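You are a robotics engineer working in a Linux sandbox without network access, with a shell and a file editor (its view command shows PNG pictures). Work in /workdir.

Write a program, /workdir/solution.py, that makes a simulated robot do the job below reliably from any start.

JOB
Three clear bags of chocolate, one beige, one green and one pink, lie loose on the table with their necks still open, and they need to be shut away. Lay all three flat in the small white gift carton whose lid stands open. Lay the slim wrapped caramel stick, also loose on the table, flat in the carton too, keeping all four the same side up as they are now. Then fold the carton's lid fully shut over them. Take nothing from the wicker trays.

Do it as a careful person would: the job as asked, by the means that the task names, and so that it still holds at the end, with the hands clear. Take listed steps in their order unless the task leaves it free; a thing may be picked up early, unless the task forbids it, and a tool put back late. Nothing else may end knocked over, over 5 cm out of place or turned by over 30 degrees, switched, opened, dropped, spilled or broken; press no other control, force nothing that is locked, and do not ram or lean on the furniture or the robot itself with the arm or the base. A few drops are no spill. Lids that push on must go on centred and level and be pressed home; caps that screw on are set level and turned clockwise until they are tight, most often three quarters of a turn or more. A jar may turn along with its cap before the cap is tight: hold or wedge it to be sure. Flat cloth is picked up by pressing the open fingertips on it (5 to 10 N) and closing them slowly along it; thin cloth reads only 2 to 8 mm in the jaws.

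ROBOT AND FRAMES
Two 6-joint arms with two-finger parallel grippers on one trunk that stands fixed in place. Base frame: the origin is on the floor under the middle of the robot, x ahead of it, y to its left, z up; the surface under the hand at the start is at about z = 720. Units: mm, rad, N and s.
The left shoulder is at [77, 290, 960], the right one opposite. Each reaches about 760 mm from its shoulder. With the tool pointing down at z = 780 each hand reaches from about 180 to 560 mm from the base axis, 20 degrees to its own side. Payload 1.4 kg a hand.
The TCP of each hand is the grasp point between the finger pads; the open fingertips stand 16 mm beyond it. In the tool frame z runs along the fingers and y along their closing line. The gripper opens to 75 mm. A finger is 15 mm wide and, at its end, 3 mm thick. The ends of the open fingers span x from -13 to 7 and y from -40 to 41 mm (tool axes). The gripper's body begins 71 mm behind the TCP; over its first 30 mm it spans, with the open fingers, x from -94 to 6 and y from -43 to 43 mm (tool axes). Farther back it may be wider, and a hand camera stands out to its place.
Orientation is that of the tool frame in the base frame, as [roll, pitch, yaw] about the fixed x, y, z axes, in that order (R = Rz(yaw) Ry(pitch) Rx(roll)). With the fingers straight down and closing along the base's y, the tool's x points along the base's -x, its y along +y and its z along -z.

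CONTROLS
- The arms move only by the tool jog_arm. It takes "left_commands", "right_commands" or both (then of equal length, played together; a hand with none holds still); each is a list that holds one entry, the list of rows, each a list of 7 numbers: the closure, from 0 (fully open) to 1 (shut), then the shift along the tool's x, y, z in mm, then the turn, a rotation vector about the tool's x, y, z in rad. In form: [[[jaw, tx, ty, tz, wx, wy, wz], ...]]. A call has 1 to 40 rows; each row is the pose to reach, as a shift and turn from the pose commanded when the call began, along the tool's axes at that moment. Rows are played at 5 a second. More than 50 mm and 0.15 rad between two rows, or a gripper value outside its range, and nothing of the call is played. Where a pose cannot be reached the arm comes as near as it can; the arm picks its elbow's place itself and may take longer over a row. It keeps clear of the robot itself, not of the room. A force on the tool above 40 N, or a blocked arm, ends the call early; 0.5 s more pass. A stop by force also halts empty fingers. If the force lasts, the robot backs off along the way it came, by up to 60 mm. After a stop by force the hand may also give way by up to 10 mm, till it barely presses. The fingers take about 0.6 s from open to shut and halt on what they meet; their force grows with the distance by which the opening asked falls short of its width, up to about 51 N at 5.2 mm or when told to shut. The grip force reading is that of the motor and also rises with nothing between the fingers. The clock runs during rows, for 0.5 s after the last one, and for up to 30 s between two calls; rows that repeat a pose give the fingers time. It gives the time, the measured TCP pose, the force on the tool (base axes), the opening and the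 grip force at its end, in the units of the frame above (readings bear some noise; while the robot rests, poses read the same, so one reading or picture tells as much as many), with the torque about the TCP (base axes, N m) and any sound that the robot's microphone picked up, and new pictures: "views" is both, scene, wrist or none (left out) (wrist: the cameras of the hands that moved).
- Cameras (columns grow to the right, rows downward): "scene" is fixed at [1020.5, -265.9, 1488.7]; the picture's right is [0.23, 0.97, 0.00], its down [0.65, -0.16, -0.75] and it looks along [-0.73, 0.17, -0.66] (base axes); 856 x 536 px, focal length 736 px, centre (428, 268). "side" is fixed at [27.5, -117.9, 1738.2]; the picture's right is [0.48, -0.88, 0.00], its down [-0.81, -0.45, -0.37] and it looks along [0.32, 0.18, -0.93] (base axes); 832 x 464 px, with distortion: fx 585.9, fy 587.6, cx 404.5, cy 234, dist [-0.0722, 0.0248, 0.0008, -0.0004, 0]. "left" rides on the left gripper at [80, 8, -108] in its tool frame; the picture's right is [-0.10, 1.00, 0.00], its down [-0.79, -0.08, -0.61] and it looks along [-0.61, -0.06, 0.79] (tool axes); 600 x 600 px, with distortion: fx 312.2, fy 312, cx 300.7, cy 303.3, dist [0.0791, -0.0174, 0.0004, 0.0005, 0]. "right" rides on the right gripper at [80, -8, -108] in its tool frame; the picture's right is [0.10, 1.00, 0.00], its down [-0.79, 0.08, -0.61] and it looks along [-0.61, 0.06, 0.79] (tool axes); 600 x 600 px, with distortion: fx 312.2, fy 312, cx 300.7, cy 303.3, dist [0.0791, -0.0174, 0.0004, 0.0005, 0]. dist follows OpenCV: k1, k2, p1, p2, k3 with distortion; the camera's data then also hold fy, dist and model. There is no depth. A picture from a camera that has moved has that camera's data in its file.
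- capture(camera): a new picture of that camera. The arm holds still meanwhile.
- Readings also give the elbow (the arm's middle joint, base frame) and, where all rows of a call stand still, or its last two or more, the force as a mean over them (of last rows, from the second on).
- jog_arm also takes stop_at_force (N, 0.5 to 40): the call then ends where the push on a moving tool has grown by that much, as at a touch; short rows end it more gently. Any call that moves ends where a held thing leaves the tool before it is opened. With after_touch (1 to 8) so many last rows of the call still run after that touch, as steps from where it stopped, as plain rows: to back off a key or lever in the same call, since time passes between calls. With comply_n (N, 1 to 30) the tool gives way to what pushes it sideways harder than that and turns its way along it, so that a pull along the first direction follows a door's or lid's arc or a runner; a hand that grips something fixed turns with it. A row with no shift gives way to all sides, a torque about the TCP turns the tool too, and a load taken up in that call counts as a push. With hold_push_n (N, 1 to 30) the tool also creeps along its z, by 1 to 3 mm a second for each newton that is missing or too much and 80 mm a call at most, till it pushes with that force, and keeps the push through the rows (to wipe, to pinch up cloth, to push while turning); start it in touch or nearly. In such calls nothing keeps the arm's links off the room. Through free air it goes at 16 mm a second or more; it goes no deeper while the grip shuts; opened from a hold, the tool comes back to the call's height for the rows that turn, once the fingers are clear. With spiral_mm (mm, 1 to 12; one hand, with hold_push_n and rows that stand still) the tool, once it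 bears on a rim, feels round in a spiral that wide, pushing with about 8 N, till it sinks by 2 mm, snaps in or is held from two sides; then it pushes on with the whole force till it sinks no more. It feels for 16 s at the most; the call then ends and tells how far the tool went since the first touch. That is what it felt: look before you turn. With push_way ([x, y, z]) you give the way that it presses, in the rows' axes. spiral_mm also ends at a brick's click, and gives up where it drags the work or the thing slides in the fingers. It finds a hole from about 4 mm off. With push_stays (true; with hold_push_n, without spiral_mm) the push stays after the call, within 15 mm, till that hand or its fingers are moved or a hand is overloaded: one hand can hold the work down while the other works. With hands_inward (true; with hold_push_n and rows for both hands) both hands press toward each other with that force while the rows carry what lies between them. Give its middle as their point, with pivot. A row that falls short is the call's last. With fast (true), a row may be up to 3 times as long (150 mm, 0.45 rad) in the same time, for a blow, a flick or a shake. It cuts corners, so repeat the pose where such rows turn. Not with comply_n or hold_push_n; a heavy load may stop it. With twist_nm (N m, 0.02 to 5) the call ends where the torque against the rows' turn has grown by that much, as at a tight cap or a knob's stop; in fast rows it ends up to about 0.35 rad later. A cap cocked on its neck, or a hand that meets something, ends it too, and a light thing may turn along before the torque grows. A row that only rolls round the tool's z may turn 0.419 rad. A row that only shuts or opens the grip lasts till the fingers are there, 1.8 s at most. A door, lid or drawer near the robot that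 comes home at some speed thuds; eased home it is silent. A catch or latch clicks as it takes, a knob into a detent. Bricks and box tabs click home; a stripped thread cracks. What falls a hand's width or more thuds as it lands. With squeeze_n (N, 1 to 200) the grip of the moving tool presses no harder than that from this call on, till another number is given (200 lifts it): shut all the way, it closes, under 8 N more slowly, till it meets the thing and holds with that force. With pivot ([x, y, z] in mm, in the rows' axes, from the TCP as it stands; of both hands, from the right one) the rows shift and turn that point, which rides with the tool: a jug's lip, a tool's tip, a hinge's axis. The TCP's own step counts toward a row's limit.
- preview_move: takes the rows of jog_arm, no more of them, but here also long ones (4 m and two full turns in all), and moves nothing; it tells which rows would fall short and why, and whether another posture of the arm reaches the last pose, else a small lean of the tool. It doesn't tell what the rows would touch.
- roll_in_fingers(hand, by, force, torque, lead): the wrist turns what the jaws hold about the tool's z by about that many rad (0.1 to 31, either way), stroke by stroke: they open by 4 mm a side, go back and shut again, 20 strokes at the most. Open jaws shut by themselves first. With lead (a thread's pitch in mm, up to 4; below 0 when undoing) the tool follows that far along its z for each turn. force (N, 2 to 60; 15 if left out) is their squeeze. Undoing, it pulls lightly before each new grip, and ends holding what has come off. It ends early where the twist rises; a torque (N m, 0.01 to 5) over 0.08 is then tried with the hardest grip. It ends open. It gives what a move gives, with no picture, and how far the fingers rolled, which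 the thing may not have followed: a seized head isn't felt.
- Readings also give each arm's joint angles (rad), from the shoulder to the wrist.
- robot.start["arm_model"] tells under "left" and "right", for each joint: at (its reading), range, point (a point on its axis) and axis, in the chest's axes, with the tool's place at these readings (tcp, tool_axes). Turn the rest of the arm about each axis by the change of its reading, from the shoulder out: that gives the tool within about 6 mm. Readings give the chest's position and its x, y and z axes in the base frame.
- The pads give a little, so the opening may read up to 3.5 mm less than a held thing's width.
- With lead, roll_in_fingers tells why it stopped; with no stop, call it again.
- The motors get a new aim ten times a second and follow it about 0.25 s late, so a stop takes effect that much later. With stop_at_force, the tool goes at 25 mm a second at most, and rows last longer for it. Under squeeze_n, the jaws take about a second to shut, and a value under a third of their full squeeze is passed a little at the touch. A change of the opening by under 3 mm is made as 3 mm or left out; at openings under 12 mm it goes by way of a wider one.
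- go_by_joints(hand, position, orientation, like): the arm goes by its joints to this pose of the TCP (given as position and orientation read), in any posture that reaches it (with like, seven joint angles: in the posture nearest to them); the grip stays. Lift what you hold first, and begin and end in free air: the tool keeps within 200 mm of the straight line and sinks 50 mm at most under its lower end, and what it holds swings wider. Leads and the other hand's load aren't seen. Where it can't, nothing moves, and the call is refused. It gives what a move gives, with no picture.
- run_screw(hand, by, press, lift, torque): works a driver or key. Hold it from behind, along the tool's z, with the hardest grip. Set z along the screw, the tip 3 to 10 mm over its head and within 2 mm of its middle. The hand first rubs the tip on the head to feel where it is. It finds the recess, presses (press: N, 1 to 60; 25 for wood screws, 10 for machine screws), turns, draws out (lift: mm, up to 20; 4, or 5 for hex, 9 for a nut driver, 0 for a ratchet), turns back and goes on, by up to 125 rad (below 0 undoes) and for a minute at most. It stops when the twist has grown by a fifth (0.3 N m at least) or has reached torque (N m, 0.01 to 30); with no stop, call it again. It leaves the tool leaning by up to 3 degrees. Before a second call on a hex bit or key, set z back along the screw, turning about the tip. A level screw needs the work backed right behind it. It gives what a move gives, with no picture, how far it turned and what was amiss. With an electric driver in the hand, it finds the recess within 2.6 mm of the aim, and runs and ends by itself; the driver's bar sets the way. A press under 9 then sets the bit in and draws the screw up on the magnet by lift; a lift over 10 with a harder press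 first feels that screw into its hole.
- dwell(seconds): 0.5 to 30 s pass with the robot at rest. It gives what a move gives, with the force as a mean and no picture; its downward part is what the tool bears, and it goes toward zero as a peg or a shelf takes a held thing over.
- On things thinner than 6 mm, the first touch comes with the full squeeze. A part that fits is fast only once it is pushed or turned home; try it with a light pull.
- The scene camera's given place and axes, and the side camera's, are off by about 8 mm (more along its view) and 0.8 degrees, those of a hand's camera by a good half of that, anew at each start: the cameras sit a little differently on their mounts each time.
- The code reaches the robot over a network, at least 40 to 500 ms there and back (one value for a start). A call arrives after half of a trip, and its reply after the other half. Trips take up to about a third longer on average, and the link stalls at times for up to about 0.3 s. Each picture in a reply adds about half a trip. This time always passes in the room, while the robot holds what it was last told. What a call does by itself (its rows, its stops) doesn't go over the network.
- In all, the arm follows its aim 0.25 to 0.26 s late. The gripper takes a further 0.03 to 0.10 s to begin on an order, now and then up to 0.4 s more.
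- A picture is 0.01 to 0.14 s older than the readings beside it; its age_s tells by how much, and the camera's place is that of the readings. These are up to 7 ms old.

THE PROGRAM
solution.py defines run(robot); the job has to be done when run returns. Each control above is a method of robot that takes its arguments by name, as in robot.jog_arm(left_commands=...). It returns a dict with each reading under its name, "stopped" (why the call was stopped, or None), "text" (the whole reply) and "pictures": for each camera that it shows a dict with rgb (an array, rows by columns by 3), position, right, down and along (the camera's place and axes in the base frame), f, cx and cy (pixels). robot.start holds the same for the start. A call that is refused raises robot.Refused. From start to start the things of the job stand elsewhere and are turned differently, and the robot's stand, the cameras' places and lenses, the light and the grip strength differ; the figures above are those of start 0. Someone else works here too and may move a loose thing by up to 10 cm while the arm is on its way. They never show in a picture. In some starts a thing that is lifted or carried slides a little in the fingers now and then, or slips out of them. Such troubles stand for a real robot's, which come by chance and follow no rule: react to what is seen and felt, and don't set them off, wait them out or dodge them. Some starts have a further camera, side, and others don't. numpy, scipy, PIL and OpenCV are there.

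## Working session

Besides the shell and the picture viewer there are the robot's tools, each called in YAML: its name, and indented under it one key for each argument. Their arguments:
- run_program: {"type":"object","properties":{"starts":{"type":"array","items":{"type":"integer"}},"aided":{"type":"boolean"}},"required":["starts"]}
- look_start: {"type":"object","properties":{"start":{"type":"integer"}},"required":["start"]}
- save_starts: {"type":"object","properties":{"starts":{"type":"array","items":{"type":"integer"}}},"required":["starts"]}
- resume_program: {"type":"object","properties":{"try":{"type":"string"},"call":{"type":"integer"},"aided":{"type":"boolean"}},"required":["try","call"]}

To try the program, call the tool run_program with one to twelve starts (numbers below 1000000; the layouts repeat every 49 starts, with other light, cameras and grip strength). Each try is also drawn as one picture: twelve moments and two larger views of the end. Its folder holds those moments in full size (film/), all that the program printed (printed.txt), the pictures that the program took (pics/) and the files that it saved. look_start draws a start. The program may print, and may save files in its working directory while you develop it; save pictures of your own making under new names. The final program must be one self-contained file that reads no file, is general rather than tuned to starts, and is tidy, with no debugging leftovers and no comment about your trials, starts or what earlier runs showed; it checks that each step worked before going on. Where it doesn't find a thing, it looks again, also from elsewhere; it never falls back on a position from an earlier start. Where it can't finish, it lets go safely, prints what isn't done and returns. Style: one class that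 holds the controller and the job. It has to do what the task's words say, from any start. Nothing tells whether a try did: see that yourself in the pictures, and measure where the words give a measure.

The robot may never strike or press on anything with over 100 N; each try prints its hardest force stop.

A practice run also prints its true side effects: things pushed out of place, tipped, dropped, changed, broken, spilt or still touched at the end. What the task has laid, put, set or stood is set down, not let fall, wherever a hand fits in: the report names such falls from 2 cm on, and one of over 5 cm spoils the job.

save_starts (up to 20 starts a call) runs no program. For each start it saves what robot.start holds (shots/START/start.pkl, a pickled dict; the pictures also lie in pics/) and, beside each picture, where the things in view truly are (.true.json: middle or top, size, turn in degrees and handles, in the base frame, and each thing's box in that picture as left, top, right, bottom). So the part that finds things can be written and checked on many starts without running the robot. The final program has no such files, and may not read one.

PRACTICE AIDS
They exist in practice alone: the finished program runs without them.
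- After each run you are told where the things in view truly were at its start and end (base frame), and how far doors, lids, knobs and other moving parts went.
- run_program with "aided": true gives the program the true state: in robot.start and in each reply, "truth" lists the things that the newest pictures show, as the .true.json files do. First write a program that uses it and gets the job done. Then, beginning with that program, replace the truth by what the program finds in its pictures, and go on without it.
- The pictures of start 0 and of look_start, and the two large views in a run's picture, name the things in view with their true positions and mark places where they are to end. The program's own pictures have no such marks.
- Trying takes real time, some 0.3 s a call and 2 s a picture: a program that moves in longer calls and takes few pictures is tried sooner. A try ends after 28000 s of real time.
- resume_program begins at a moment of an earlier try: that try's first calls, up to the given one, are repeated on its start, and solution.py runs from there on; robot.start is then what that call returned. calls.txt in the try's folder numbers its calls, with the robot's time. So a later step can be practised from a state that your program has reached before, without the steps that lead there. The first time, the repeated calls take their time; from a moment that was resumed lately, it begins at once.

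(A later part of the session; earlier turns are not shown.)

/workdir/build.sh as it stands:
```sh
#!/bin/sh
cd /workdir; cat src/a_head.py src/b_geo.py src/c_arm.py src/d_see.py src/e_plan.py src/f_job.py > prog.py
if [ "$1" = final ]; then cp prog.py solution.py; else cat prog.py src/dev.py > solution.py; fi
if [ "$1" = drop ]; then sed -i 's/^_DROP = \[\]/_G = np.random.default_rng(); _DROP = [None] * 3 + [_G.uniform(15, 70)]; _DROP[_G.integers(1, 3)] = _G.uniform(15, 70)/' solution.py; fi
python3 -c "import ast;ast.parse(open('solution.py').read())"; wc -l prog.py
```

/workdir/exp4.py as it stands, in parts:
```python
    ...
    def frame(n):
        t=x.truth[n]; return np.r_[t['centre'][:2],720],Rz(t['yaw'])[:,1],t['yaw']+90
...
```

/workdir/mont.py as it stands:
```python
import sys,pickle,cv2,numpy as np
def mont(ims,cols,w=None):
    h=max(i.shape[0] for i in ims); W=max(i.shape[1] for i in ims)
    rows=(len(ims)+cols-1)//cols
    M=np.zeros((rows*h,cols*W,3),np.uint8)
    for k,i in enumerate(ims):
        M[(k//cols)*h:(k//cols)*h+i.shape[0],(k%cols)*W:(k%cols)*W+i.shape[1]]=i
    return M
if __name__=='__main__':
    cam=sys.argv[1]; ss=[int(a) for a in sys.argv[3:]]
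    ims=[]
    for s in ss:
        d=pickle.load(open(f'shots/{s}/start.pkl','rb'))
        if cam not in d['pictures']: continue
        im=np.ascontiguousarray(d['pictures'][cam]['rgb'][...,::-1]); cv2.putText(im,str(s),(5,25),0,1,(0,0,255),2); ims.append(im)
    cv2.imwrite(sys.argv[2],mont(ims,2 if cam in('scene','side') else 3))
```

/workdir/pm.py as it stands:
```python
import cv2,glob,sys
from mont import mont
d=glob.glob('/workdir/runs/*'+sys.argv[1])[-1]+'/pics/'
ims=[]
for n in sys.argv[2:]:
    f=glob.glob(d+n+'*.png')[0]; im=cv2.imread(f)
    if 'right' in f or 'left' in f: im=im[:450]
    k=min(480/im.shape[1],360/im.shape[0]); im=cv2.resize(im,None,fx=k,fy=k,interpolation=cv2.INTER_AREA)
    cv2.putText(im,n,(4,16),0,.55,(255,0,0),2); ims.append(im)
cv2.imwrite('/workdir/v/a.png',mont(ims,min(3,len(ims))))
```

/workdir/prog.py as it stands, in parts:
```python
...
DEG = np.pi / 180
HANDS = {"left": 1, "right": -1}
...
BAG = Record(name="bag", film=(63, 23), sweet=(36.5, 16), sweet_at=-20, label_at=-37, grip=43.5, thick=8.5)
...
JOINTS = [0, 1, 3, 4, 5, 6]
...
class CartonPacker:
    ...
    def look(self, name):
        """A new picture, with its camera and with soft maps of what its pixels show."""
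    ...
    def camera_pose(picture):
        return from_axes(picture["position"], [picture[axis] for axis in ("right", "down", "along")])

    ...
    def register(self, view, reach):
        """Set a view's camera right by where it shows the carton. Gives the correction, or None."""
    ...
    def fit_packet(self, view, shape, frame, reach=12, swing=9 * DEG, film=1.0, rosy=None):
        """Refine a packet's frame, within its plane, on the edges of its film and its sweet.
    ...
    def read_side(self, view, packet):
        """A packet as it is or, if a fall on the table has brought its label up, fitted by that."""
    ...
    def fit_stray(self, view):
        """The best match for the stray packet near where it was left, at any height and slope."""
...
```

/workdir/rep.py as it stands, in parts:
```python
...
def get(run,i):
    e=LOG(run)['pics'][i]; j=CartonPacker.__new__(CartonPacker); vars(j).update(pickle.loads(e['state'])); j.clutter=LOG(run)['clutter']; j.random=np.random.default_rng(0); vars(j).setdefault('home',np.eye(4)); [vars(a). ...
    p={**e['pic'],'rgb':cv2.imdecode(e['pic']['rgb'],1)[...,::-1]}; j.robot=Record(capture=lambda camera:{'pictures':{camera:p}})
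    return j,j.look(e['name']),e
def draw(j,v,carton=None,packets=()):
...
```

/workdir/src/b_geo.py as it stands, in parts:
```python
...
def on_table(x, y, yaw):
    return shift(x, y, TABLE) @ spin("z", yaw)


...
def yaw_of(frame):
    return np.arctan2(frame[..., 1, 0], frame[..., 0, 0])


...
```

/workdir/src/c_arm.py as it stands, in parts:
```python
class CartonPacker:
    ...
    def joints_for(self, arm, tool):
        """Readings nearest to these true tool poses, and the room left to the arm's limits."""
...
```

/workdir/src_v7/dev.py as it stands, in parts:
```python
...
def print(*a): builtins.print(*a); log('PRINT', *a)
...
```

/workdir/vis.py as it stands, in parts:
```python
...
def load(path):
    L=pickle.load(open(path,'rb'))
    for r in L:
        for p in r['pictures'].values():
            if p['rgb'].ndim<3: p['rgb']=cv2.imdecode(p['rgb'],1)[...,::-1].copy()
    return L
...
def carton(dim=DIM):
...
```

View /workdir/v/f1.png

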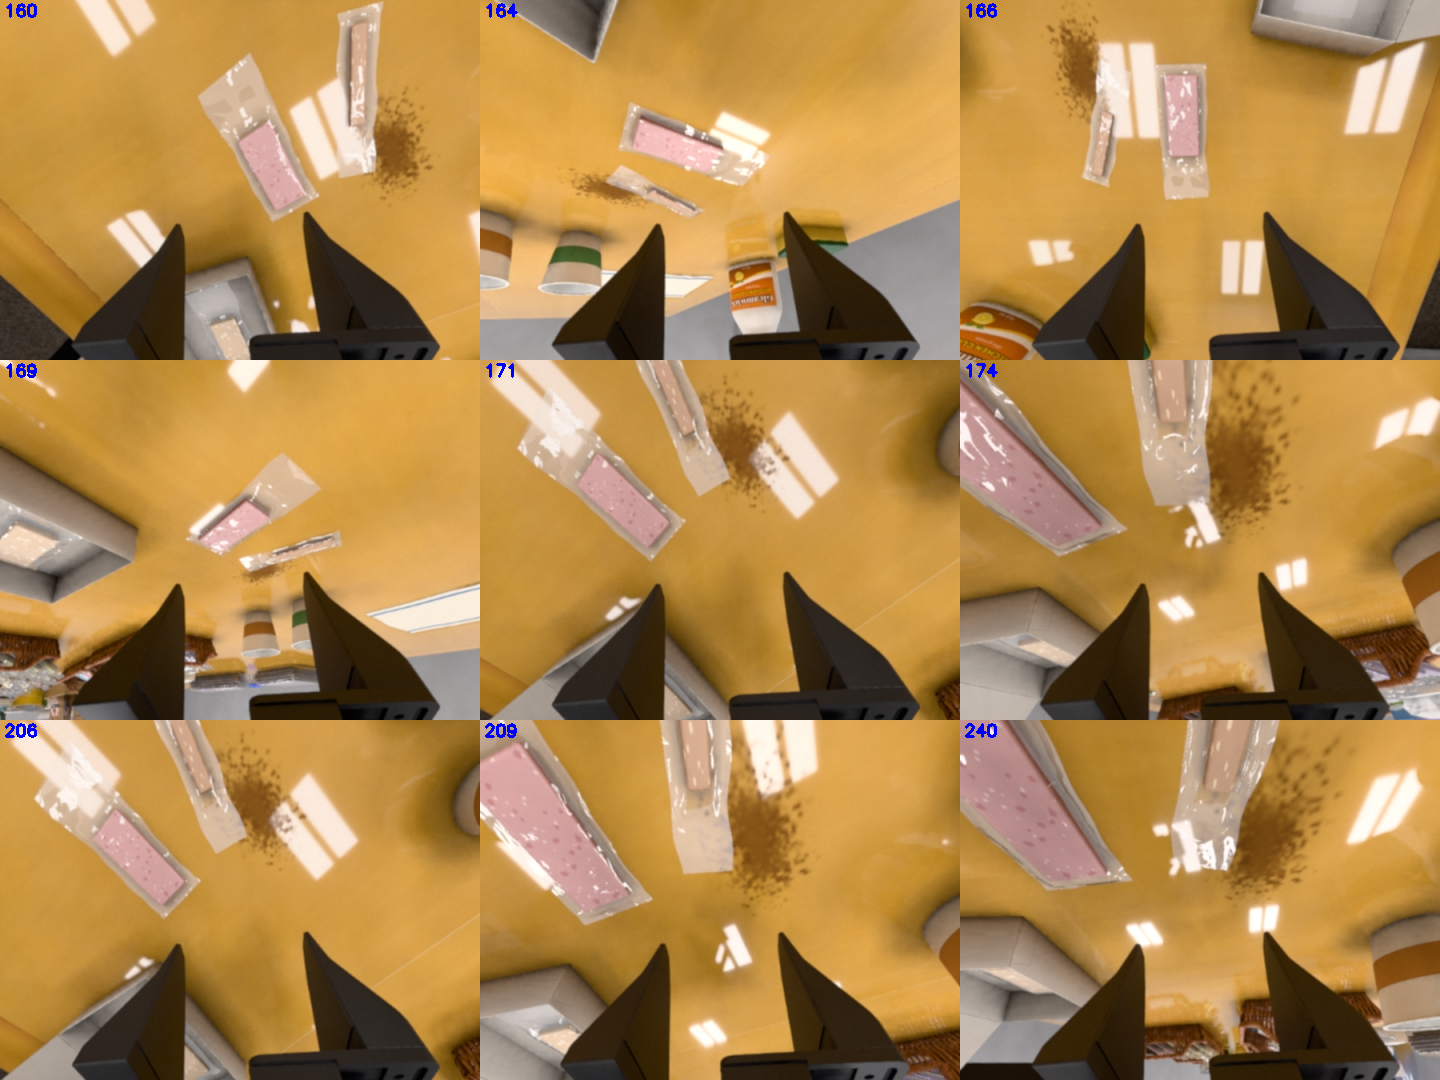

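View /workdir/v/f2.png

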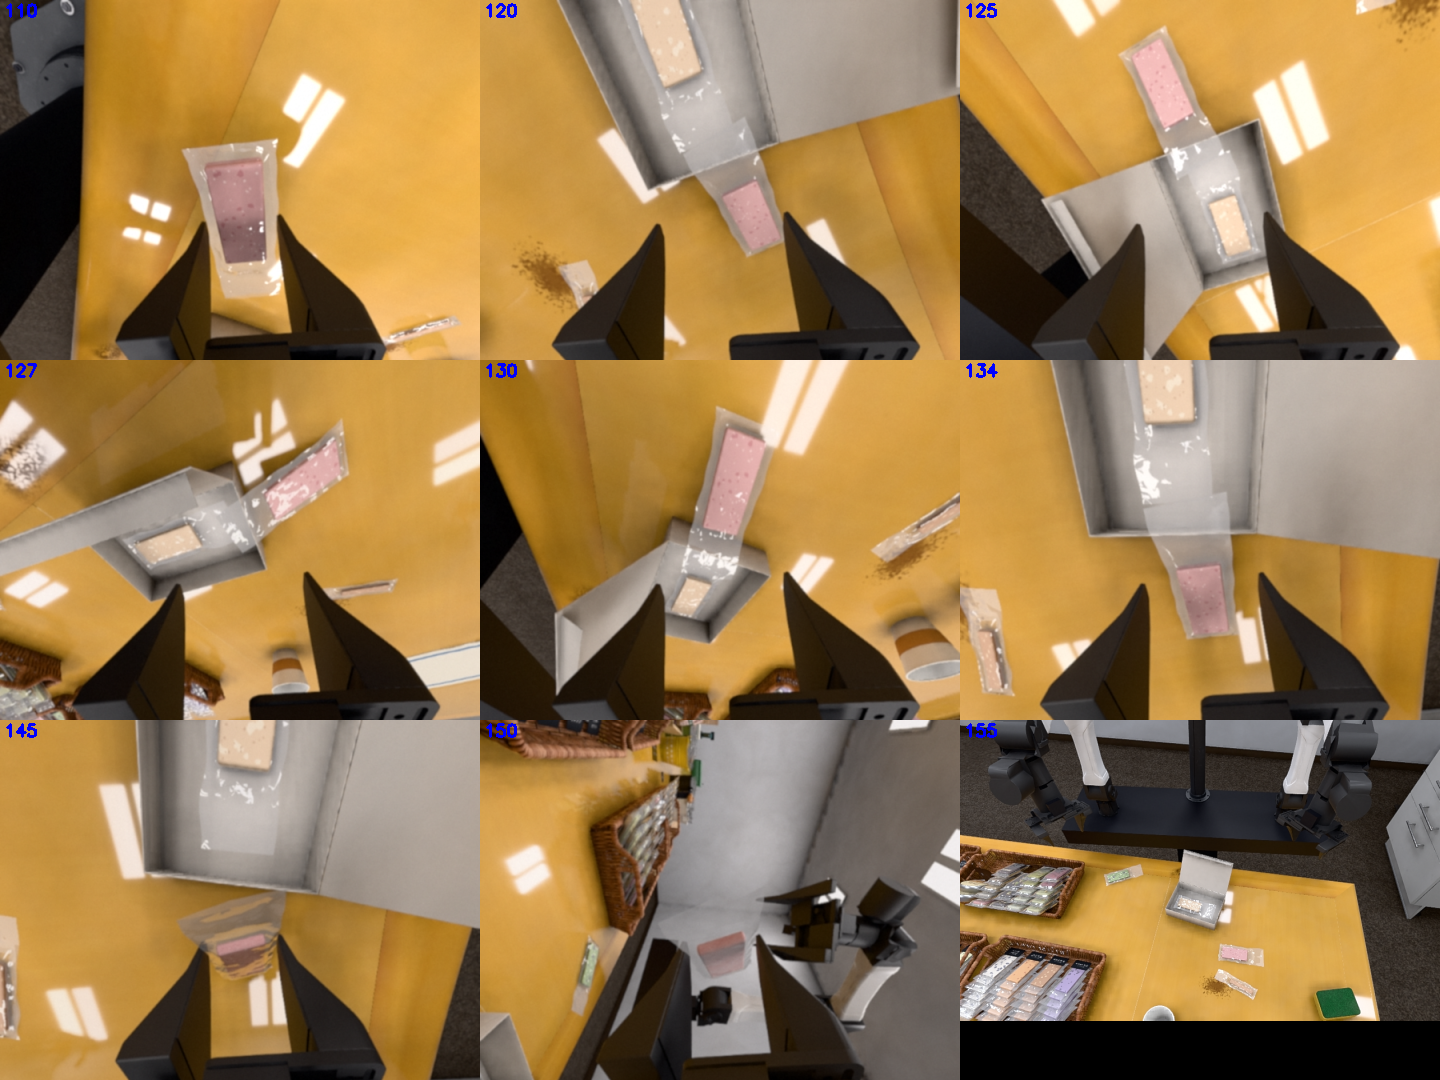

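```bash
cd /workdir && ls runs/047_start3071/pics | grep png | sed 's/.png//' | tr '\n' ' '; python3 pm.py 047_start3071 168 207 210 229 232 249; ./build.sh; cat rep.py; cat L.sh S.sh; ls *.py
```

```text
000_left 000_right 000_scene 000_side 007_scene 008_side 011_left 014_left 018_left 021_left 025_left 028_left 033_right 036_right 039_right 042_right 045_right 048_scene 049_side 050_scene 051_side 052_left 053_right 056_left 059_left 071_left 073_left 089_left 092_scene 093_side 094_left 095_right 098_right 101_right 111_right 115_right 130_right 133_scene 134_side 135_left 136_right 138_right 141_right 150_right 153_right 168_right 170_scene 171_side 172_left 173_right 175_left 179_left 189_left 191_left 207_left 210_scene 211_side 212_left 213_right 229_right 232_scene 233_side 234_left 235_right 249_left 1603 prog.py
import sys,pickle,glob,time,os
from mont import mont
exec(open('/workdir/prog.py').read())
np.set_printoptions(precision=2,suppress=True,linewidth=190)
cv2.setNumThreads(1)
_C={}
def LOG(run):
    if run not in _C: _C[run]=pickle.load(open(glob.glob(f'/workdir/runs/*{run}')[-1]+'/log.pkl','rb'))
    return _C[run]
def get(run,i):
    e=LOG(run)['pics'][i]; j=CartonPacker.__new__(CartonPacker); vars(j).update(pickle.loads(e['state'])); j.clutter=LOG(run)['clutter']; j.random=np.random.default_rng(0); vars(j).setdefault('home',np.eye(4)); [vars(a).setdefault('base',np.zeros(3)) for a in j.arms.values()]
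    p={**e['pic'],'rgb':cv2.imdecode(e['pic']['rgb'],1)[...,::-1]}; j.robot=Record(capture=lambda camera:{'pictures':{camera:p}})
    return j,j.look(e['name']),e
def draw(j,v,carton=None,packets=()):
    im=np.ascontiguousarray(v.rgb[...,::-1]).astype(np.uint8); c=carton or j.carton
    if c:
        pts,_=carton_edges((inv(c.frame)@v.camera)[:3,3],c.lid)
        for u in project(v,carry(c.frame,pts)): cv2.circle(im,tuple(np.round(u*8).astype(int).tolist()),10,(0,0,255),-1,shift=3)
    for p in packets:
        for m,h,z in((0,p.shape.film,4),(p.shape.sweet_at,p.shape.sweet,p.shape.thick-1)):
            cv2.polylines(im,[np.round(8*project(v,carry(p.frame,np.array([[m+a*h[0],b*h[1],z] for a,b in((1,1),(1,-1),(-1,-1),(-1,1))])))).astype(np.int32)],True,(255,0,0),1,shift=3)
    return im
if __name__=='__main__':
    ims=[]
    for a in sys.argv[1:]:
        if '_' in a: run=a; continue
        j,v,e=get(run,int(a)); arm=j.arms.get(v.name)
        im=draw(j,v,None,j.loose+([Record(shape=arm.held.shape,frame=j.tool_at(arm)@arm.held.frame)] if arm and arm.held else []))
        im=im[:450] if v.hand else im; k=min(480/im.shape[1],360/im.shape[0]); im=cv2.resize(im,None,fx=k,fy=k,interpolation=cv2.INTER_AREA)
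        cv2.putText(im,f"{a} {e['why']}",(4,16),0,.55,(255,0,0),2); ims.append(im)
    cv2.imwrite('/workdir/v/a.png',mont(ims,min(3,len(ims))))
#!/bin/bash
# L.sh run pattern before after
grep -v "track_carton\|attempt\|PRINT.*was stopped" /workdir/runs/*$1/out.txt | grep -B$3 -A$4 -m${5:-1} "$2" | sed 's/fit_packet //; s/ tilt0//; s/ sz[78]//; s/  */ /g; s/ c0.00//; s/ rot\[[^]]*\]//' | cut -c1-${W:-160}
#!/bin/bash
for r in "$@"; do echo "== $r"; grep "FORCED\|find_stray\|leave_stray\|lay TRUE\|PRINT\|plan_shove\|plan_nudge\|plan_drag\|Traceback\|TEXT${X}" /workdir/runs/*$r/out.txt | grep -v "forced drop" | uniq | sed 's/ tilt0//; s/ sz[78]//; s/  */ /g; s/\.\([] ]\)/\1/g; s/ y-\?[0-3] t0//g; s/TRUE \[[^]]*\]//' | cut -c1-${W:-150}; done
an1.py
an2.py
an3.py
an4.py
an5.py
an6.py
dry.py
dry2.py
e1.py
e2.py
ed.py
exp1.py
exp2.py
exp3.py
exp4.py
exp5.py
exp6.py
explib.py
final_v6.py
final_v7.py
kin.py
mont.py
p1.py
p2.py
pm.py
prog.py
prog_old.py
rep.py
solution.py
summ.py
t1.py
t10.py
t11.py
t12.py
t13.py
t14.py
t15.py
t16.py
t17.py
t18.py
t19.py
t2.py
t20.py
t21.py
t22.py
t23.py
t24.py
t25.py
t26.py
t27.py
t28.py
t29.py
t3.py
t30.py
t31.py
t32.py
t33.py
t34.py
t35.py
t36.py
t37.py
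t38.py
t39.py
t4.py
t40.py
t41.py
t42.py
t43.py
t44.py
t45.py
t46.py
t47.py
t48.py
t49.py
t5.py
t50.py
t51.py
t52.py
t53.py
t54.py
t55.py
t56.py
t57.py
t58.py
t6.py
t7.py
t8.py
t9.py
t_plan.py
t_see.py
t_see2.py
t_see3.py
vis.py
```

View /workdir/v/a.png

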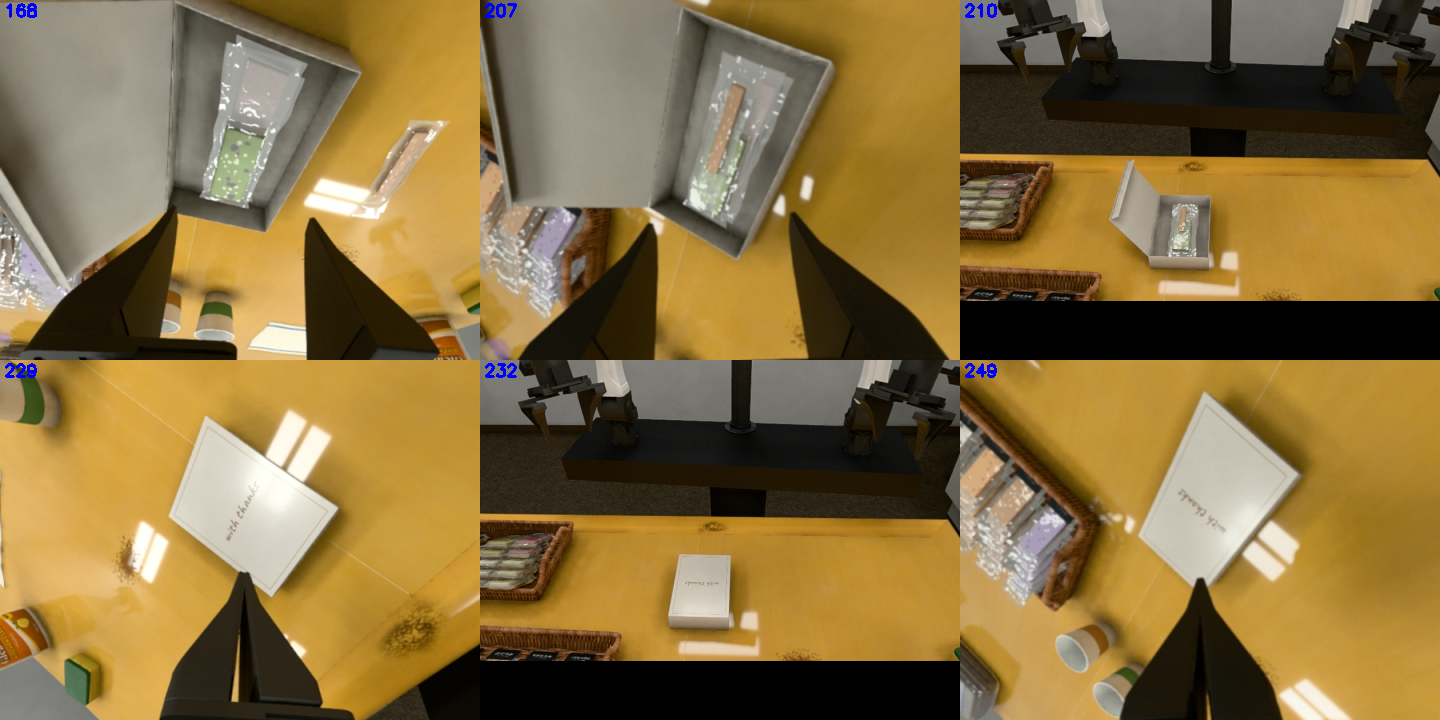

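run_program:
  starts: [3069,3060,3062,3070,3074]
  aided: true

```text
start 3069: the program ran to its end; ended at 725 s after 295 calls; force stops 0; side effects: none; picture: runs/048_start3069/film.png
truly, at the start (base frame, mm): filled almond bag middle [377.0, -137.0, 724.0], turned -121.0 degrees; gift carton top [349.0, 23.0, 722.0], turned 164.0 degrees; filled matcha bag middle [233.0, -237.0, 724.0], turned 25.0 degrees; filled strawberry bag middle [290.0, 274.0, 724.0], turned -154.0 degrees; spare caramel slim stick middle [574.0, 149.0, 723.0], turned 155.0 degrees; gift carton lid middle [268.0, 45.0, 810.0], turned to 120.1 degrees (shut 0.0, open 150.0); gift carton middle [349.0, 23.0, 739.0], turned 164.0 degrees; berry cake middle [274.0, -444.0, 760.0], turned -95.0 degrees; berry cake middle [304.0, -446.0, 759.0], turned -95.0 degrees; lemon cake middle [340.0, -446.0, 762.0], turned -95.0 degrees; blueberry name card middle [558.0, -281.0, 734.0], turned -97.0 degrees; lemon cake middle [369.0, -447.0, 762.0], turned -95.0 degrees
truly, at the end (base frame, mm): filled almond bag middle [346.0, 20.0, 728.0], turned -15.0 degrees; gift carton top [345.0, 24.0, 722.0], turned 164.0 degrees; filled matcha bag middle [348.0, 22.0, 745.0], turned -17.0 degrees; filled strawberry bag middle [348.0, 21.0, 737.0], turned 164.0 degrees; spare caramel slim stick middle [344.0, 20.0, 753.0], turned 163.0 degrees; gift carton lid middle [349.0, 23.0, 759.0], turned to -0.0 degrees (shut 0.0, open 150.0); lemon cake middle [340.0, -446.0, 762.0], turned -95.0 degrees; lemon cake middle [369.0, -447.0, 762.0], turned -95.0 degrees; berry cake middle [304.0, -446.0, 759.0], turned -95.0 degrees; berry cake middle [274.0, -444.0, 760.0],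 turned -95.0 degrees; lemon cake middle [399.0, -449.0, 764.0], turned -95.0 degrees; white cake middle [337.0, -500.0, 762.0], turned -95.0 degrees; white cake middle [369.0, -501.0, 764.0], turned -95.0 degrees; pistachio cake middle [305.0, -503.0, 761.0], turned -96.0 degrees; white cake middle [400.0, -503.0, 768.0], turned -95.0 degrees; pistachio cake middle [276.0, -500.0, 761.0], turned -95.0 degrees
truly, parts that move: gift carton lid turns from 0 (shut) to 150 (open) degrees: 120.1 at the start, -0 to 120.7 on the way, -0 at the end; spray bottle trigger turns from 0 (shut) to 20 (open) degrees: -0 at the start, -0 to -0 on the way, -0 at the end
Setback: the left arm was stopped: stopped in row 5 (left hand): the held thing left the tool; the commanded pose is now the measured one.
Setback: the bag is not where it was seen.
The job is done.

start 3060: the program ran to its end; ended at 696 s after 260 calls; force stops 0; side effects: none; picture: runs/048_start3060/film.png
truly, at the start (base frame, mm): filled almond bag middle [227.0, -170.0, 724.0], turned 163.0 degrees; gift carton top [412.0, 65.0, 722.0], turned 177.0 degrees; filled matcha bag middle [361.0, -188.0, 724.0], turned -79.0 degrees; filled strawberry bag middle [352.0, 218.0, 724.0], turned -84.0 degrees; spare caramel slim stick middle [666.0, 157.0, 723.0], turned -167.0 degrees; gift carton lid middle [328.0, 69.0, 810.0], turned to 120.1 degrees (shut 0.0, open 150.0); gift carton middle [412.0, 65.0, 739.0], turned 177.0 degrees; lemon cake middle [387.0, -373.0, 762.0], turned -87.0 degrees; berry cake middle [322.0, -380.0, 760.0], turned -87.0 degrees; berry cake middle [351.0, -379.0, 759.0], turned -87.0 degrees; lemon cake middle [416.0, -370.0, 762.0], turned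 -87.0 degrees; blueberry name card middle [580.0, -179.0, 734.0], turned -89.0 degrees; lemon cake middle [446.0, -368.0, 764.0], turned -87.0 degrees; caramel name card middle [581.0, -247.0, 734.0], turned -89.0 degrees; blueberry chocolate bar middle [630.0, -180.0, 755.0], turned -93.0 degrees; cake menu card middle [290.0, -427.0, 757.0], turned -87.0 degrees
truly, at the end (base frame, mm): filled almond bag middle [404.0, 62.0, 745.0], turned 175.0 degrees; gift carton top [408.0, 66.0, 722.0], turned 177.0 degrees; filled matcha bag middle [412.0, 68.0, 728.0], turned -3.0 degrees; filled strawberry bag middle [408.0, 66.0, 737.0], turned 176.0 degrees; spare caramel slim stick middle [406.0, 60.0, 753.0], turned 176.0 degrees; gift carton lid middle [412.0, 65.0, 759.0], turned to -0.0 degrees (shut 0.0, open 150.0); berry cake middle [322.0, -380.0, 760.0], turned -87.0 degrees; berry cake middle [351.0, -379.0, 759.0], turned -87.0 degrees; lemon cake middle [387.0, -373.0, 762.0], turned -87.0 degrees; lemon cake middle [416.0, -370.0, 762.0], turned -87.0 degrees; lemon cake middle [446.0, -368.0, 764.0], turned -87.0 degrees; pistachio cake middle [331.0, -436.0, 761.0], turned -87.0 degrees; cake menu card middle [290.0, -427.0, 757.0], turned -87.0 degrees; pistachio cake middle [361.0, -434.0, 761.0], turned -88.0 degrees; white cake middle [392.0, -427.0, 762.0], turned -87.0 degrees; white cake middle [424.0, -424.0, 764.0], turned -87.0 degrees
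truly, parts that move: gift carton lid turns from 0 (shut) to 150 (open) degrees: 120.1 at the start, -0 to 120.7 on the way, -0 at the end; spray bottle trigger turns from 0 (shut) to 20 (open) degrees: -0 at the start, -0 to -0 on the way, -0 at the end
Setback: the right arm was stopped: stopped in row 7 (right hand): the held thing left the tool; the commanded pose is now the measured one.
The job is done.

start 3062: the program ran to its end; ended at 617 s after 234 calls; force stops 0; side effects: none; picture: runs/048_start3062/film.png
truly, at the start (base frame, mm): filled almond bag middle [582.0, -26.0, 724.0], turned 67.0 degrees; gift carton top [378.0, 17.0, 722.0], turned -56.0 degrees; filled matcha bag middle [564.0, -214.0, 724.0], turned -11.0 degrees; filled strawberry bag middle [300.0, 174.0, 724.0], turned -39.0 degrees; spare caramel slim stick middle [385.0, 267.0, 723.0], turned -152.0 degrees; gift carton lid middle [425.0, -53.0, 810.0], turned to 120.1 degrees (shut 0.0, open 150.0); gift carton middle [378.0, 17.0, 739.0], turned -56.0 degrees
truly, at the end (base frame, mm): filled almond bag middle [374.0, 25.0, 745.0], turned 123.0 degrees; gift carton top [378.0, 17.0, 722.0], turned -56.0 degrees; filled matcha bag middle [381.0, 26.0, 737.0], turned -57.0 degrees; filled strawberry bag middle [374.0, 18.0, 728.0], turned -57.0 degrees; spare caramel slim stick middle [374.0, 20.0, 753.0], turned 125.0 degrees; gift carton lid middle [376.0, 20.0, 759.0], turned to -0.0 degrees (shut 0.0, open 150.0); spray bottle trigger middle [483.0, 626.0, 945.0], turned to -0.0 degrees (shut 0.0, open 20.0); sponge middle [399.0, 527.0, 736.0]; gift carton middle [378.0, 17.0, 739.0], turned -56.0 degrees; spray bottle middle [519.0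, 633.0, 855.0], turned 11.0 degrees
truly, parts that move: gift carton lid turns from 0 (shut) to 150 (open) degrees: 120.1 at the start, -0 to 120.8 on the way, -0 at the end; spray bottle trigger turns from 0 (shut) to 20 (open) degrees: -0 at the start, -0 to -0 on the way, -0 at the end
Setback: the right arm was stopped: stopped in row 3 (right hand): the held thing left the tool; the commanded pose is now the measured one.
The job is done.

start 3070: the program ran to its end; ended at 671 s after 275 calls; force stops 0; side effects: none; picture: runs/048_start3070/film.png
truly, at the start (base frame, mm): filled almond bag middle [319.0, -89.0, 724.0], turned 95.0 degrees; gift carton top [304.0, 22.0, 722.0], turned 88.0 degrees; filled matcha bag middle [353.0, -238.0, 724.0], turned 76.0 degrees; filled strawberry bag middle [362.0, 173.0, 724.0], turned -171.0 degrees; spare caramel slim stick middle [504.0, 282.0, 723.0], turned 168.0 degrees; gift carton lid middle [307.0, 106.0, 810.0], turned to 120.1 degrees (shut 0.0, open 150.0); gift carton middle [304.0, 22.0, 739.0], turned 88.0 degrees; blueberry name card middle [623.0, -251.0, 734.0], turned -88.0 degrees; paper cup middle [663.0, 11.0, 759.0], turned -85.0 degrees; berry cake middle [371.0, -459.0, 760.0], turned -85.0 degrees; berry cake middle [401.0, -457.0, 759.0], turned -86.0 degrees; lemon cake middle [437.0, -450.0, 762.0], turned -85.0 degrees; lemon cake middle [465.0, -446.0, 762.0], turned -86.0 degrees; lemon cake middle [495.0, -444.0, 764.0], turned -86.0 degrees; blueberry chocolate bar middle [674.0, -251.0, 755.0], turned -92.0 degrees; caramel name card middle [627.0, -319.0, 734.0], turned -88.0 degrees
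truly, at the end (base frame, mm): filled almond bag middle [300.0, 24.0, 737.0], turned -91.0 degrees; gift carton top [303.0, 22.0, 722.0], turned 88.0 degrees; filled matcha bag middle [307.0, 21.0, 728.0], turned 89.0 degrees; filled strawberry bag middle [300.0, 26.0, 745.0], turned 88.0 degrees; spare caramel slim stick middle [306.0, 25.0, 753.0], turned -92.0 degrees; gift carton lid middle [303.0, 18.0, 759.0], turned to -0.0 degrees (shut 0.0, open 150.0); berry cake middle [371.0, -459.0, 760.0], turned -85.0 degrees; berry cake middle [401.0, -457.0, 759.0], turned -86.0 degrees; lemon cake middle [437.0, -450.0, 762.0], turned -85.0 degrees; lemon cake middle [465.0, -446.0, 762.0], turned -86.0 degrees; cake menu card middle [341.0, -507.0, 757.0], turned -86.0 degrees; lemon cake middle [495.0, -444.0, 764.0], turned -86.0 degrees; pistachio cake middle [382.0, -515.0, 761.0], turned -86.0 degrees; pistachio cake middle [412.0, -512.0, 761.0], turned -86.0 degrees; white cake middle [443.0, -504.0, 762.0], turned -86.0 degrees; white cake middle [474.0, -500.0, 764.0], turned -86.0 degrees
truly, parts that move: gift carton lid turns from 0 (shut) to 150 (open) degrees: 120.1 at the start, -0 to 120.8 on the way, -0 at the end; spray bottle trigger turns from 0 (shut) to 20 (open) degrees: -0 at the start, -0 to -0 on the way, -0 at the end
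Setback: the left arm was stopped: stopped in row 31 (left hand): the held thing left the tool; the commanded pose is now the measured one.
The job is done.

start 3074: the program ran to its end; ended at 560 s after 243 calls; force stops 0; side effects: none; picture: runs/048_start3074/film.png
truly, at the start (base frame, mm): filled almond bag middle [262.0, 50.0, 724.0], turned 178.0 degrees; gift carton top [434.0, 142.0, 722.0], turned 143.0 degrees; filled matcha bag middle [259.0, -136.0, 724.0], turned 112.0 degrees; filled strawberry bag middle [399.0, 424.0, 724.0], turned -25.0 degrees; spare caramel slim stick middle [616.0, 270.0, 723.0], turned -91.0 degrees; gift carton lid middle [367.0, 193.0, 810.0], turned to 120.1 degrees (shut 0.0, open 150.0); gift carton middle [434.0, 142.0, 739.0], turned 143.0 degrees; sponge middle [536.0, 506.0, 736.0]; spray bottle trigger middle [664.0, 531.0, 945.0], turned to -0.0 degrees (shut 0.0, open 20.0); berry cake middle [322.0, -381.0, 760.0], turned -87.0 degrees; blueberry name card middle [580.0, -180.0, 734.0], turned -89.0 degrees; berry cake middle [352.0, -379.0, 759.0], turned -87.0 degrees; lemon cake middle [388.0, -374.0, 762.0], turned -87.0 degrees; lemon cake middle [417.0, -371.0, 762.0], turned -87.0 degrees; lemon cake middle [446.0, -369.0, 764.0], turned -87.0 degrees; spray bottle middle [696.0, 515.0, 855.0], turned -27.0 degrees
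truly, at the end (base frame, mm): filled almond bag middle [437.0, 146.0, 745.0], turned 143.0 degrees; gift carton top [436.0, 142.0, 722.0], turned 143.0 degrees; filled matcha bag middle [437.0, 143.0, 737.0], turned 143.0 degrees; filled strawberry bag middle [433.0, 141.0, 728.0], turned -37.0 degrees; spare caramel slim stick middle [439.0, 144.0, 753.0], turned -37.0 degrees; gift carton lid middle [439.0, 140.0, 759.0], turned to -0.0 degrees (shut 0.0, open 150.0); berry cake middle [322.0, -381.0, 760.0], turned -87.0 degrees; berry cake middle [352.0, -379.0, 759.0], turned -87.0 degrees; lemon cake middle [388.0, -374.0, 762.0], turned -87.0 degrees; lemon cake middle [417.0, -371.0, 762.0], turned -87.0 degrees; lemon cake middle [446.0, -369.0, 764.0], turned -87.0 degrees; pistachio cake middle [332.0, -437.0, 761.0], turned -87.0 degrees; cake menu card middle [290.0, -428.0, 757.0], turned -87.0 degrees; pistachio cake middle [361.0, -435.0, 761.0], turned -88.0 degrees; white cake middle [392.0, -428.0, 762.0], turned -87.0 degrees; white cake middle [424.0, -424.0, 764.0], turned -87.0 degrees
truly, parts that move: gift carton lid turns from 0 (shut) to 150 (open) degrees: 120.1 at the start, -0 to 120.7 on the way, -0 at the end; spray bottle trigger turns from 0 (shut) to 20 (open) degrees: -0 at the start, -0 to -0 on the way, -0 at the end
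Setback: the left arm was stopped: stopped in row 5 (left hand): the held thing left the tool; the commanded pose is now the measured one.
Setback: the bag is not where it was seen.
The job is done.
```

```bash
cd /workdir && mkdir -p keep && cp -r runs/047_start3069/pics keep/3069 && cp -r runs/046_start3062/pics keep/3062 && cp -r runs/047_start3070/pics keep/3070 && cp -r runs/047_start3074/pics keep/3074 && cp -r runs/047_start3071/pics keep/3071 && cp -r runs/046_start3060/pics keep/3060 && rm -rf runs/*/pics; grep -l read_side t*.py; cat > off.py <<'E'
from rep import *
import json,copy
def off(start,n,run=None,i=30,width=75):
    j,_,_=get(run or f'048_start{start}',i)
    f=glob.glob(f'/workdir/keep/{start}/{n:03d}_*.png')[0]; name=f[:-4].split('_')[-1]
    p={**json.load(open(f[:-3]+'json')),'rgb':cv2.imread(f)[...,::-1]}
    j.robot=Record(capture=lambda camera:{'pictures':{camera:p}})
    if name in HANDS:
        a=copy.copy(j.arms[name]); a.offset=a.offset*0; a.sag=a.sag*0; a.base=a.base*0
        q=j.joints_for(a,j.camera_pose(p)@inv(a.given_mount))[0]
        Q=np.zeros(7); Q[JOINTS]=q; j.readings[name+'_joint angles']=Q; j.readings[name+'_width']=width
    return j,j.look(name)
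E
cat > t59.py <<'E'
from off import *
ims=[]
j,v=off(3069,100); p=j.fit_packet(v,BAG,on_table(290,274,(-154+90)*DEG),26); print(p.rosy,p.total); rosy=p.rosy
for n in (120,125,127,130):
    j,v=off(3069,n); j.slips=1; j.carton.frame=on_table(347,23,yaw_of(j.carton.frame))
    j.stray=Record(shape=BAG,rosy=rosy,frame=on_table(365,130,-100*DEG))
    print(j.register(v,12) is not None)
    a=j.fit_stray(v); b=j.read_side(v,a)
    print(n,a.frame[:3,3],a.frame[2,0],round(a.sweet,2),round(a.colour,2),round(a.outline,2),'label' if b is not a else '',round(b.sweet,2),round(b.colour,2),round(b.outline,2))
    ims.append(draw(j,v,None,[a,b])[:450])
cv2.imwrite('v/a.png',mont(ims,2))
E
export OMP_NUM_THREADS=1 OPENBLAS_NUM_THREADS=1; python3 t59.py
```

```text
t53.py
t54.py
t55.py
0.21596795 1.3269955
True
120 [362.21 140.8  743.59] 0.40673664307580026 0.85 0.98 0.37  0.85 0.98 0.37
True
125 [362.4  140.89 743.59] 0.4065972645866925 0.86 0.99 0.37  0.86 0.99 0.37
True
127 [367.39 138.45 732.22] 0.20784044467402638 0.66 0.77 0.38  0.66 0.77 0.38
True
130 [363.29 139.55 736.81] 0.20727076846198705 0.78 0.99 0.25 label 0.22 1.0 0.3
```

View /workdir/v/a.png

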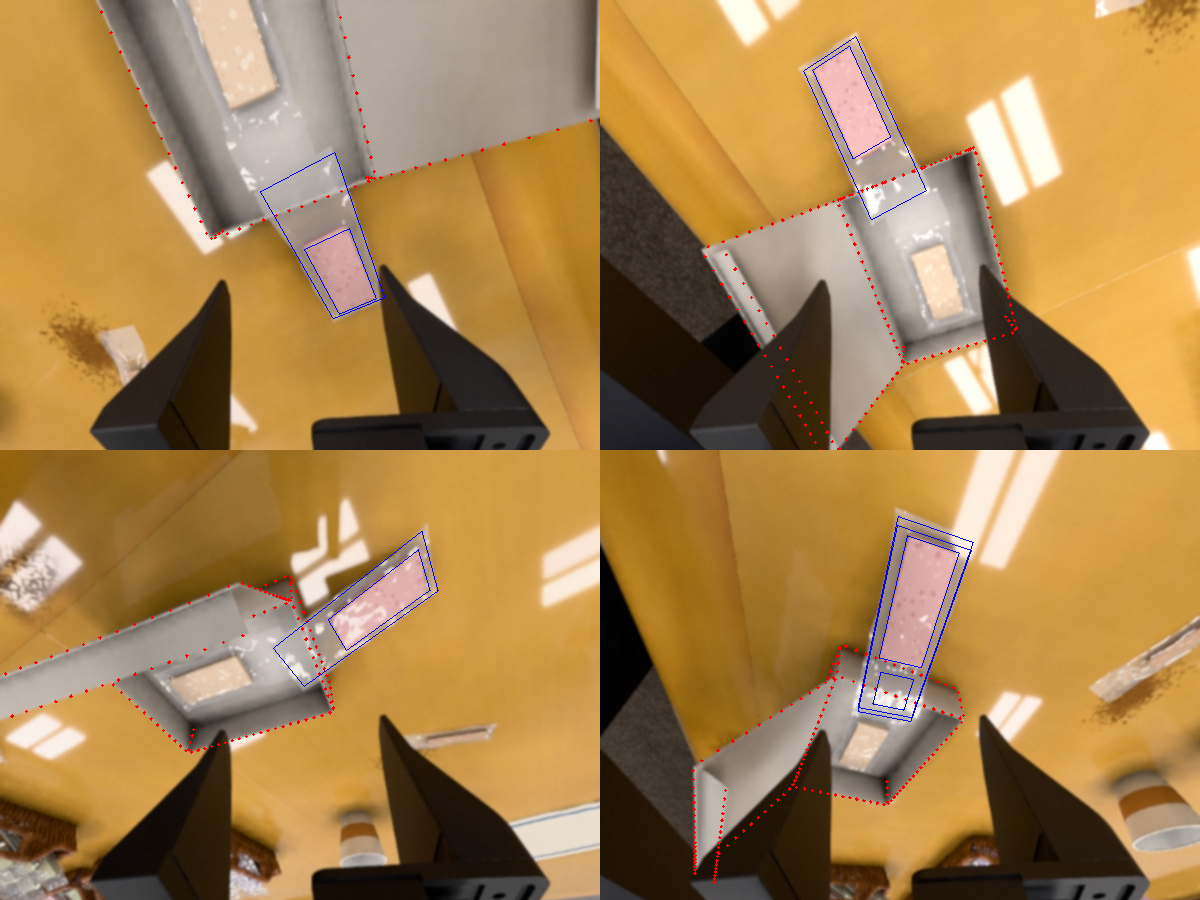

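```bash
cd /workdir && cat t55.py; echo ------; cat t53.py | head -40; ls *.pkl; cat ed.py; ./S.sh 048_start3069 048_start3060 048_start3062 048_start3070 048_start3074
```

```text
from rep import *
import rep,re
from multiprocessing import Pool
G={}; exec(open('prog.py').read().replace('        x, y = (along[printed]','        return np.array([printed.sum()]+[m[printed].mean() for m in (rosy.mean(1),np.exp(middling),np.exp(middling)/view.light,middling-dark,bright-middling,fine.mean(1),pale.mean(1))])\n        x, y = (along[printed]'),G)
N=['filled almond bag', 'filled matcha bag', 'filled strawberry bag', 'spare caramel slim stick']
def one(run):
    out=[];sh=[]
    try: P=LOG(run)['pics']
    except Exception: return out,sh
    for i,e in enumerate(P):
        if e['why']=='survey' and P[i-1]['why']!='survey' and 0:
            V=[get(run,k) for k in range(i,min(i+4,len(P))) if P[k]['why']=='survey' and P[k]['name']!='side']; j=V[0][0]
            sh.append(max(f.share for f in j.match_carton([x[1] for x in V],j.carton.frame,[j.carton.lid]) if f.met>25))
        if e['why'] not in('find_stray','refind','pick') or not e['truth']: continue
        j,v,e=get(run,i); j.slips=1
        if j.arms[v.name].held: continue
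        for n in N:
            T=e['truth'].get(n)
            if not T or T['centre'][2]>727: continue
            f=on_table(*T['centre'][:2],(T['yaw']+90)*DEG); u=project(v,f[:3,3])
            if not(150<u[0]<450 and 60<u[1]<400) or not 0<place_of(inv(v.camera),f[:3,3])[2]<380: continue
            p=Record(shape=STICK if 'stick' in n else BAG,frame=f)
            j.fit_packet=lambda *a:None
            out.append((run,i,T['tilt']>90,G['CartonPacker'].read_side(j,v,p)))
    rep._C.clear()
    return out,sh
runs=[f.split('/')[-2] for f in sorted(glob.glob('/workdir/runs/0[234]*/log.pkl'))]
with Pool(3) as p: R=p.map(one,runs,1)
O=[o for r in R for o in r[0] if isinstance(o[3],np.ndarray)]
print('n rosy mid mid/light m-d b-m fine pale')
print(np.percentile([o[3] for o in O if o[2]],[0,3,10,50,90,97,100],axis=0))
for o in O:
    if not o[2]: print(o[1],o[3])
------
from rep import *
import rep,re
from multiprocessing import Pool
G={}; exec(open('prog_old.py').read(),G)
N=['filled almond bag', 'filled matcha bag', 'filled strawberry bag', 'spare caramel slim stick']
def one(run):
    out=[];sh=[]
    try: P=LOG(run)['pics']
    except Exception: return out,sh
    for i,e in enumerate(P):
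        if e['why']=='survey' and P[i-1]['why']!='survey' and len(sh)<2:
            V=[get(run,k) for k in range(i,min(i+4,len(P))) if P[k]['why']=='survey' and P[k]['name']!='side']; j=V[0][0]
            sh.append(max(f.share for f in j.match_carton([x[1] for x in V],j.carton.frame,[j.carton.lid]) if f.met>25))
        if e['why'] not in('find_stray','refind','pick') or not e['truth']: continue
        j,v,e=get(run,i); j.slips=1
        if j.arms[v.name].held: continue
        for n in N:
            T=e['truth'].get(n)
            if not T or T['centre'][2]>727: continue
            f=on_table(*T['centre'][:2],(T['yaw']+90)*DEG); u=project(v,f[:3,3])
            if not(150<u[0]<450 and 60<u[1]<400) or not 0<place_of(inv(v.camera),f[:3,3])[2]<380: continue
            p=Record(shape=STICK if 'stick' in n else BAG,frame=f)
            j.fit_packet=lambda *a:None
            out.append((run,i,T['tilt']>90,G['CartonPacker'].read_side(j,v,p) is None,j.read_side(v,p) is None))
    rep._C.clear()
    return out,sh
runs=[f.split('/')[-2] for f in sorted(glob.glob('/workdir/runs/0[234]*/log.pkl'))]
with Pool(3) as p: R=p.map(one,runs,1)
O=sum([r[0] for r in R],[]); S=np.sort(sum([r[1] for r in R],[]))
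print('shares',len(S),S[:15])
for fl in (0,1):
    o=[x for x in O if x[2]==fl]; print('flipped' if fl else 'upright',len(o),'old',sum(x[3] for x in o),'new',sum(x[4] for x in o))
print([x[:2] for x in O if x[4] and not x[2]])
cal.pkl
cal5.pkl
fits.pkl
flips.pkl
strays.pkl
t32.pkl
t36.pkl
t50_0.pkl
t50_1.pkl
t52_0.pkl
t52_1.pkl
t54_0.pkl
t54_1.pkl
def ed(name,*pairs):
    p=f'/workdir/src/{name}.py'; s=open(p).read()
    for a,b in zip(pairs[::2],pairs[1::2]):
        if isinstance(a,tuple):
            i=s.index(a[0]); k=s.index(a[1],i) if a[1] else len(s); s=s[:i]+b+s[k:]
        else:
            assert s.count(a)==1,(name,s.count(a),a); s=s.replace(a,b)
    open(p,'w').write(s)
== 048_start3069
[69] lay  almo [-1 3 8]
[91] TEXT stopped in row 5 (left hand): the held thing left the tool; the commanded pose is now the measured one ['stopped in row 5 (left hand): the h
[91] PRINT Setback: the left arm was stopped: stopped in row 5 (left hand): the held thing left the tool; the commanded pose is now the measured one.
[102] find_stray p38 s0.85 c0.98 [ 4.9 -8.4 12.6]/90.6 nod-8 ERR strawberry [ 1.8 -0.6 -0.4]/-0.6 tilt5
[102] leave_stray LOGFAIL AttributeError("'types.SimpleNamespace' object has no attribute 'whole'")
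[138] find_stray p47 s0.84 c1.00 [-1 2.2 4 ]/-89.2 nod-0 ERR almond [0.6 0.3 0 ]/-0.4
[138] leave_stray LOGFAIL AttributeError("'types.SimpleNamespace' object has no attribute 'whole'")
[148] PRINT Setback: the bag is not where it was seen.
[186] lay  almo [-2 4 8] | stra [-2 3 17]
[193] plan_nudge 1.1 right from[-20 39] [67.7 32.3] x[ 0 -1 0.2] z[-0.4 -0.2 -0.9]
[239] lay  almo [-2 4 8] | matc [ 0 2 25] | stra [-2 3 17]
[275] lay  almo [-2 4 8] | matc [-3 1 25] | stra [-4 2 17] | cara [-0 4 33]
[287] TEXT None ['heard: thud']
[295] PRINT The job is done.
== 048_start3060
[50] TEXT stopped in row 7 (right hand): the held thing left the tool; the commanded pose is now the measured one ['stopped in row 7 (right hand): the
[50] PRINT Setback: the right arm was stopped: stopped in row 7 (right hand): the held thing left the tool; the commanded pose is now the measured one
[60] find_stray p26 s0.85 c0.86 [ 24.6 226.6 0 ]/-166.9 nod-0 ERR matcha [ 3.8 -2.6 0 ]/-0.8
[60] leave_stray LOGFAIL AttributeError("'types.SimpleNamespace' object has no attribute 'whole'")
[94] lay  matc [-4 -2 8]
[130] lay  matc [-4 -2 8] | stra [ 0 0 17]
[137] plan_nudge 1.9 left from[-20 -39] [ 71.3 -23.2] x[-0.6 -0.7 0.5] z[-0.5 -0.2 -0.8]
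[184] lay  almo [ 1 3 25] | matc [-4 -2 8] | stra [-1 -1 17]
[191] plan_nudge 1.0 left from[-13 30] [-73.4 -15.6] x[-0.1 0.9 -0.5] z[ 0.5 -0.3 -0.8]
[240] lay  almo [ 4 4 25] | matc [-4 -2 8] | stra [ 0 0 17] | cara [ 2 6 33]
[252] TEXT None ['heard: thud']
[260] PRINT The job is done.
== 048_start3062
[64] lay  stra [-3 -3 8]
[91] TEXT stopped in row 3 (right hand): the held thing left the tool; the commanded pose is now the measured one ['stopped in row 3 (right hand): the
[91] PRINT Setback: the right arm was stopped: stopped in row 3 (right hand): the held thing left the tool; the commanded pose is now the measured one
[104] find_stray p36 s0.75 c0.91 [-6.2 2.2 12.5]/88.9 nod-0 ERR matcha [ 0.8 0.2 -0.5]/-0.6
[104] leave_stray LOGFAIL AttributeError("'types.SimpleNamespace' object has no attribute 'whole'")
[142] find_stray p45 s0.74 c0.91 [-6.2 7.6 12.5]/88.2 nod-0 ERR matcha [ 1.3 -0.1 -0.5]/-1.3
[142] leave_stray LOGFAIL AttributeError("'types.SimpleNamespace' object has no attribute 'whole'")
[178] lay  almo [-5 -0 25] | matc [-6 8 17] | stra [-3 -3 8]
[214] lay  almo [-9 1 25] | matc [-6 8 17] | stra [-3 -3 8] | cara [-4 -2 33]
[226] TEXT None ['heard: thud']
[234] PRINT The job is done.
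== 048_start3070
[74] lay  almo [-110 -19 4] y7 t0 | matc [ 0 -4 8]
[94] TEXT stopped in row 31 (left hand): the held thing left the tool; the commanded pose is now the measured one ['stopped in row 31 (left hand): the
[94] PRINT Setback: the left arm was stopped: stopped in row 31 (left hand): the held thing left the tool; the commanded pose is now the measured one.
[107] find_stray p41 s0.84 c1.00 [-36 -11.7 24.6]/-177.3 nod-15 ERR almond [-0.1 0.6 -7.4]/4.0 tilt20
[107] leave_stray LOGFAIL AttributeError("'types.SimpleNamespace' object has no attribute 'whole'")
[144] find_stray p50 s0.81 c0.85 [ 0.2 -3.9 4 ]/89.9 nod-0 ERR matcha [2.6 0.9 0 ]/1.1
[144] leave_stray LOGFAIL AttributeError("'types.SimpleNamespace' object has no attribute 'whole'")
[181] lay  almo [ 2 1 17] | matc [-1 -4 8]
[218] lay  almo [ 2 3 17] | matc [-1 -4 8] | stra [ 3 2 25]
[255] lay  almo [ 3 3 17] | matc [-1 -4 8] | stra [ 4 3 25] | cara [ 3 -3 33]
[266] TEXT None ['heard: thud']
[275] PRINT The job is done.
== 048_start3074
[50] TEXT stopped in row 5 (left hand): the held thing left the tool; the commanded pose is now the measured one ['stopped in row 5 (left hand): the h
[50] PRINT Setback: the left arm was stopped: stopped in row 5 (left hand): the held thing left the tool; the commanded pose is now the measured one.
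[63] find_stray p25 s0.83 c0.97 [ 200.8 -207.2 0 ]/-78.5 nod-0 ERR strawberry [5.9 1.7 0 ]/0.7
[63] leave_stray LOGFAIL AttributeError("'types.SimpleNamespace' object has no attribute 'whole'")
[68] PRINT Setback: the bag is not where it was seen.
[80] find_stray p33 s0.77 c0.95 [ 256.6 -276.8 0 ]/-80.3 nod-0 ERR strawberry [3.8 1.5 0 ]/-0.4
[80] leave_stray LOGFAIL AttributeError("'types.SimpleNamespace' object has no attribute 'whole'")
[112] lay  stra [2 3 8]
[148] lay  matc [-0 -1 17] | stra [2 3 8]
[185] lay  almo [ 2 -3 25] | matc [-0 -1 17] | stra [2 3 8]
[222] lay  almo [ 2 -4 25] | matc [-0 -1 17] | stra [2 3 8] | cara [-1 -3 33]
[233] TEXT None ['heard: thud']
[243] PRINT The job is done.
```

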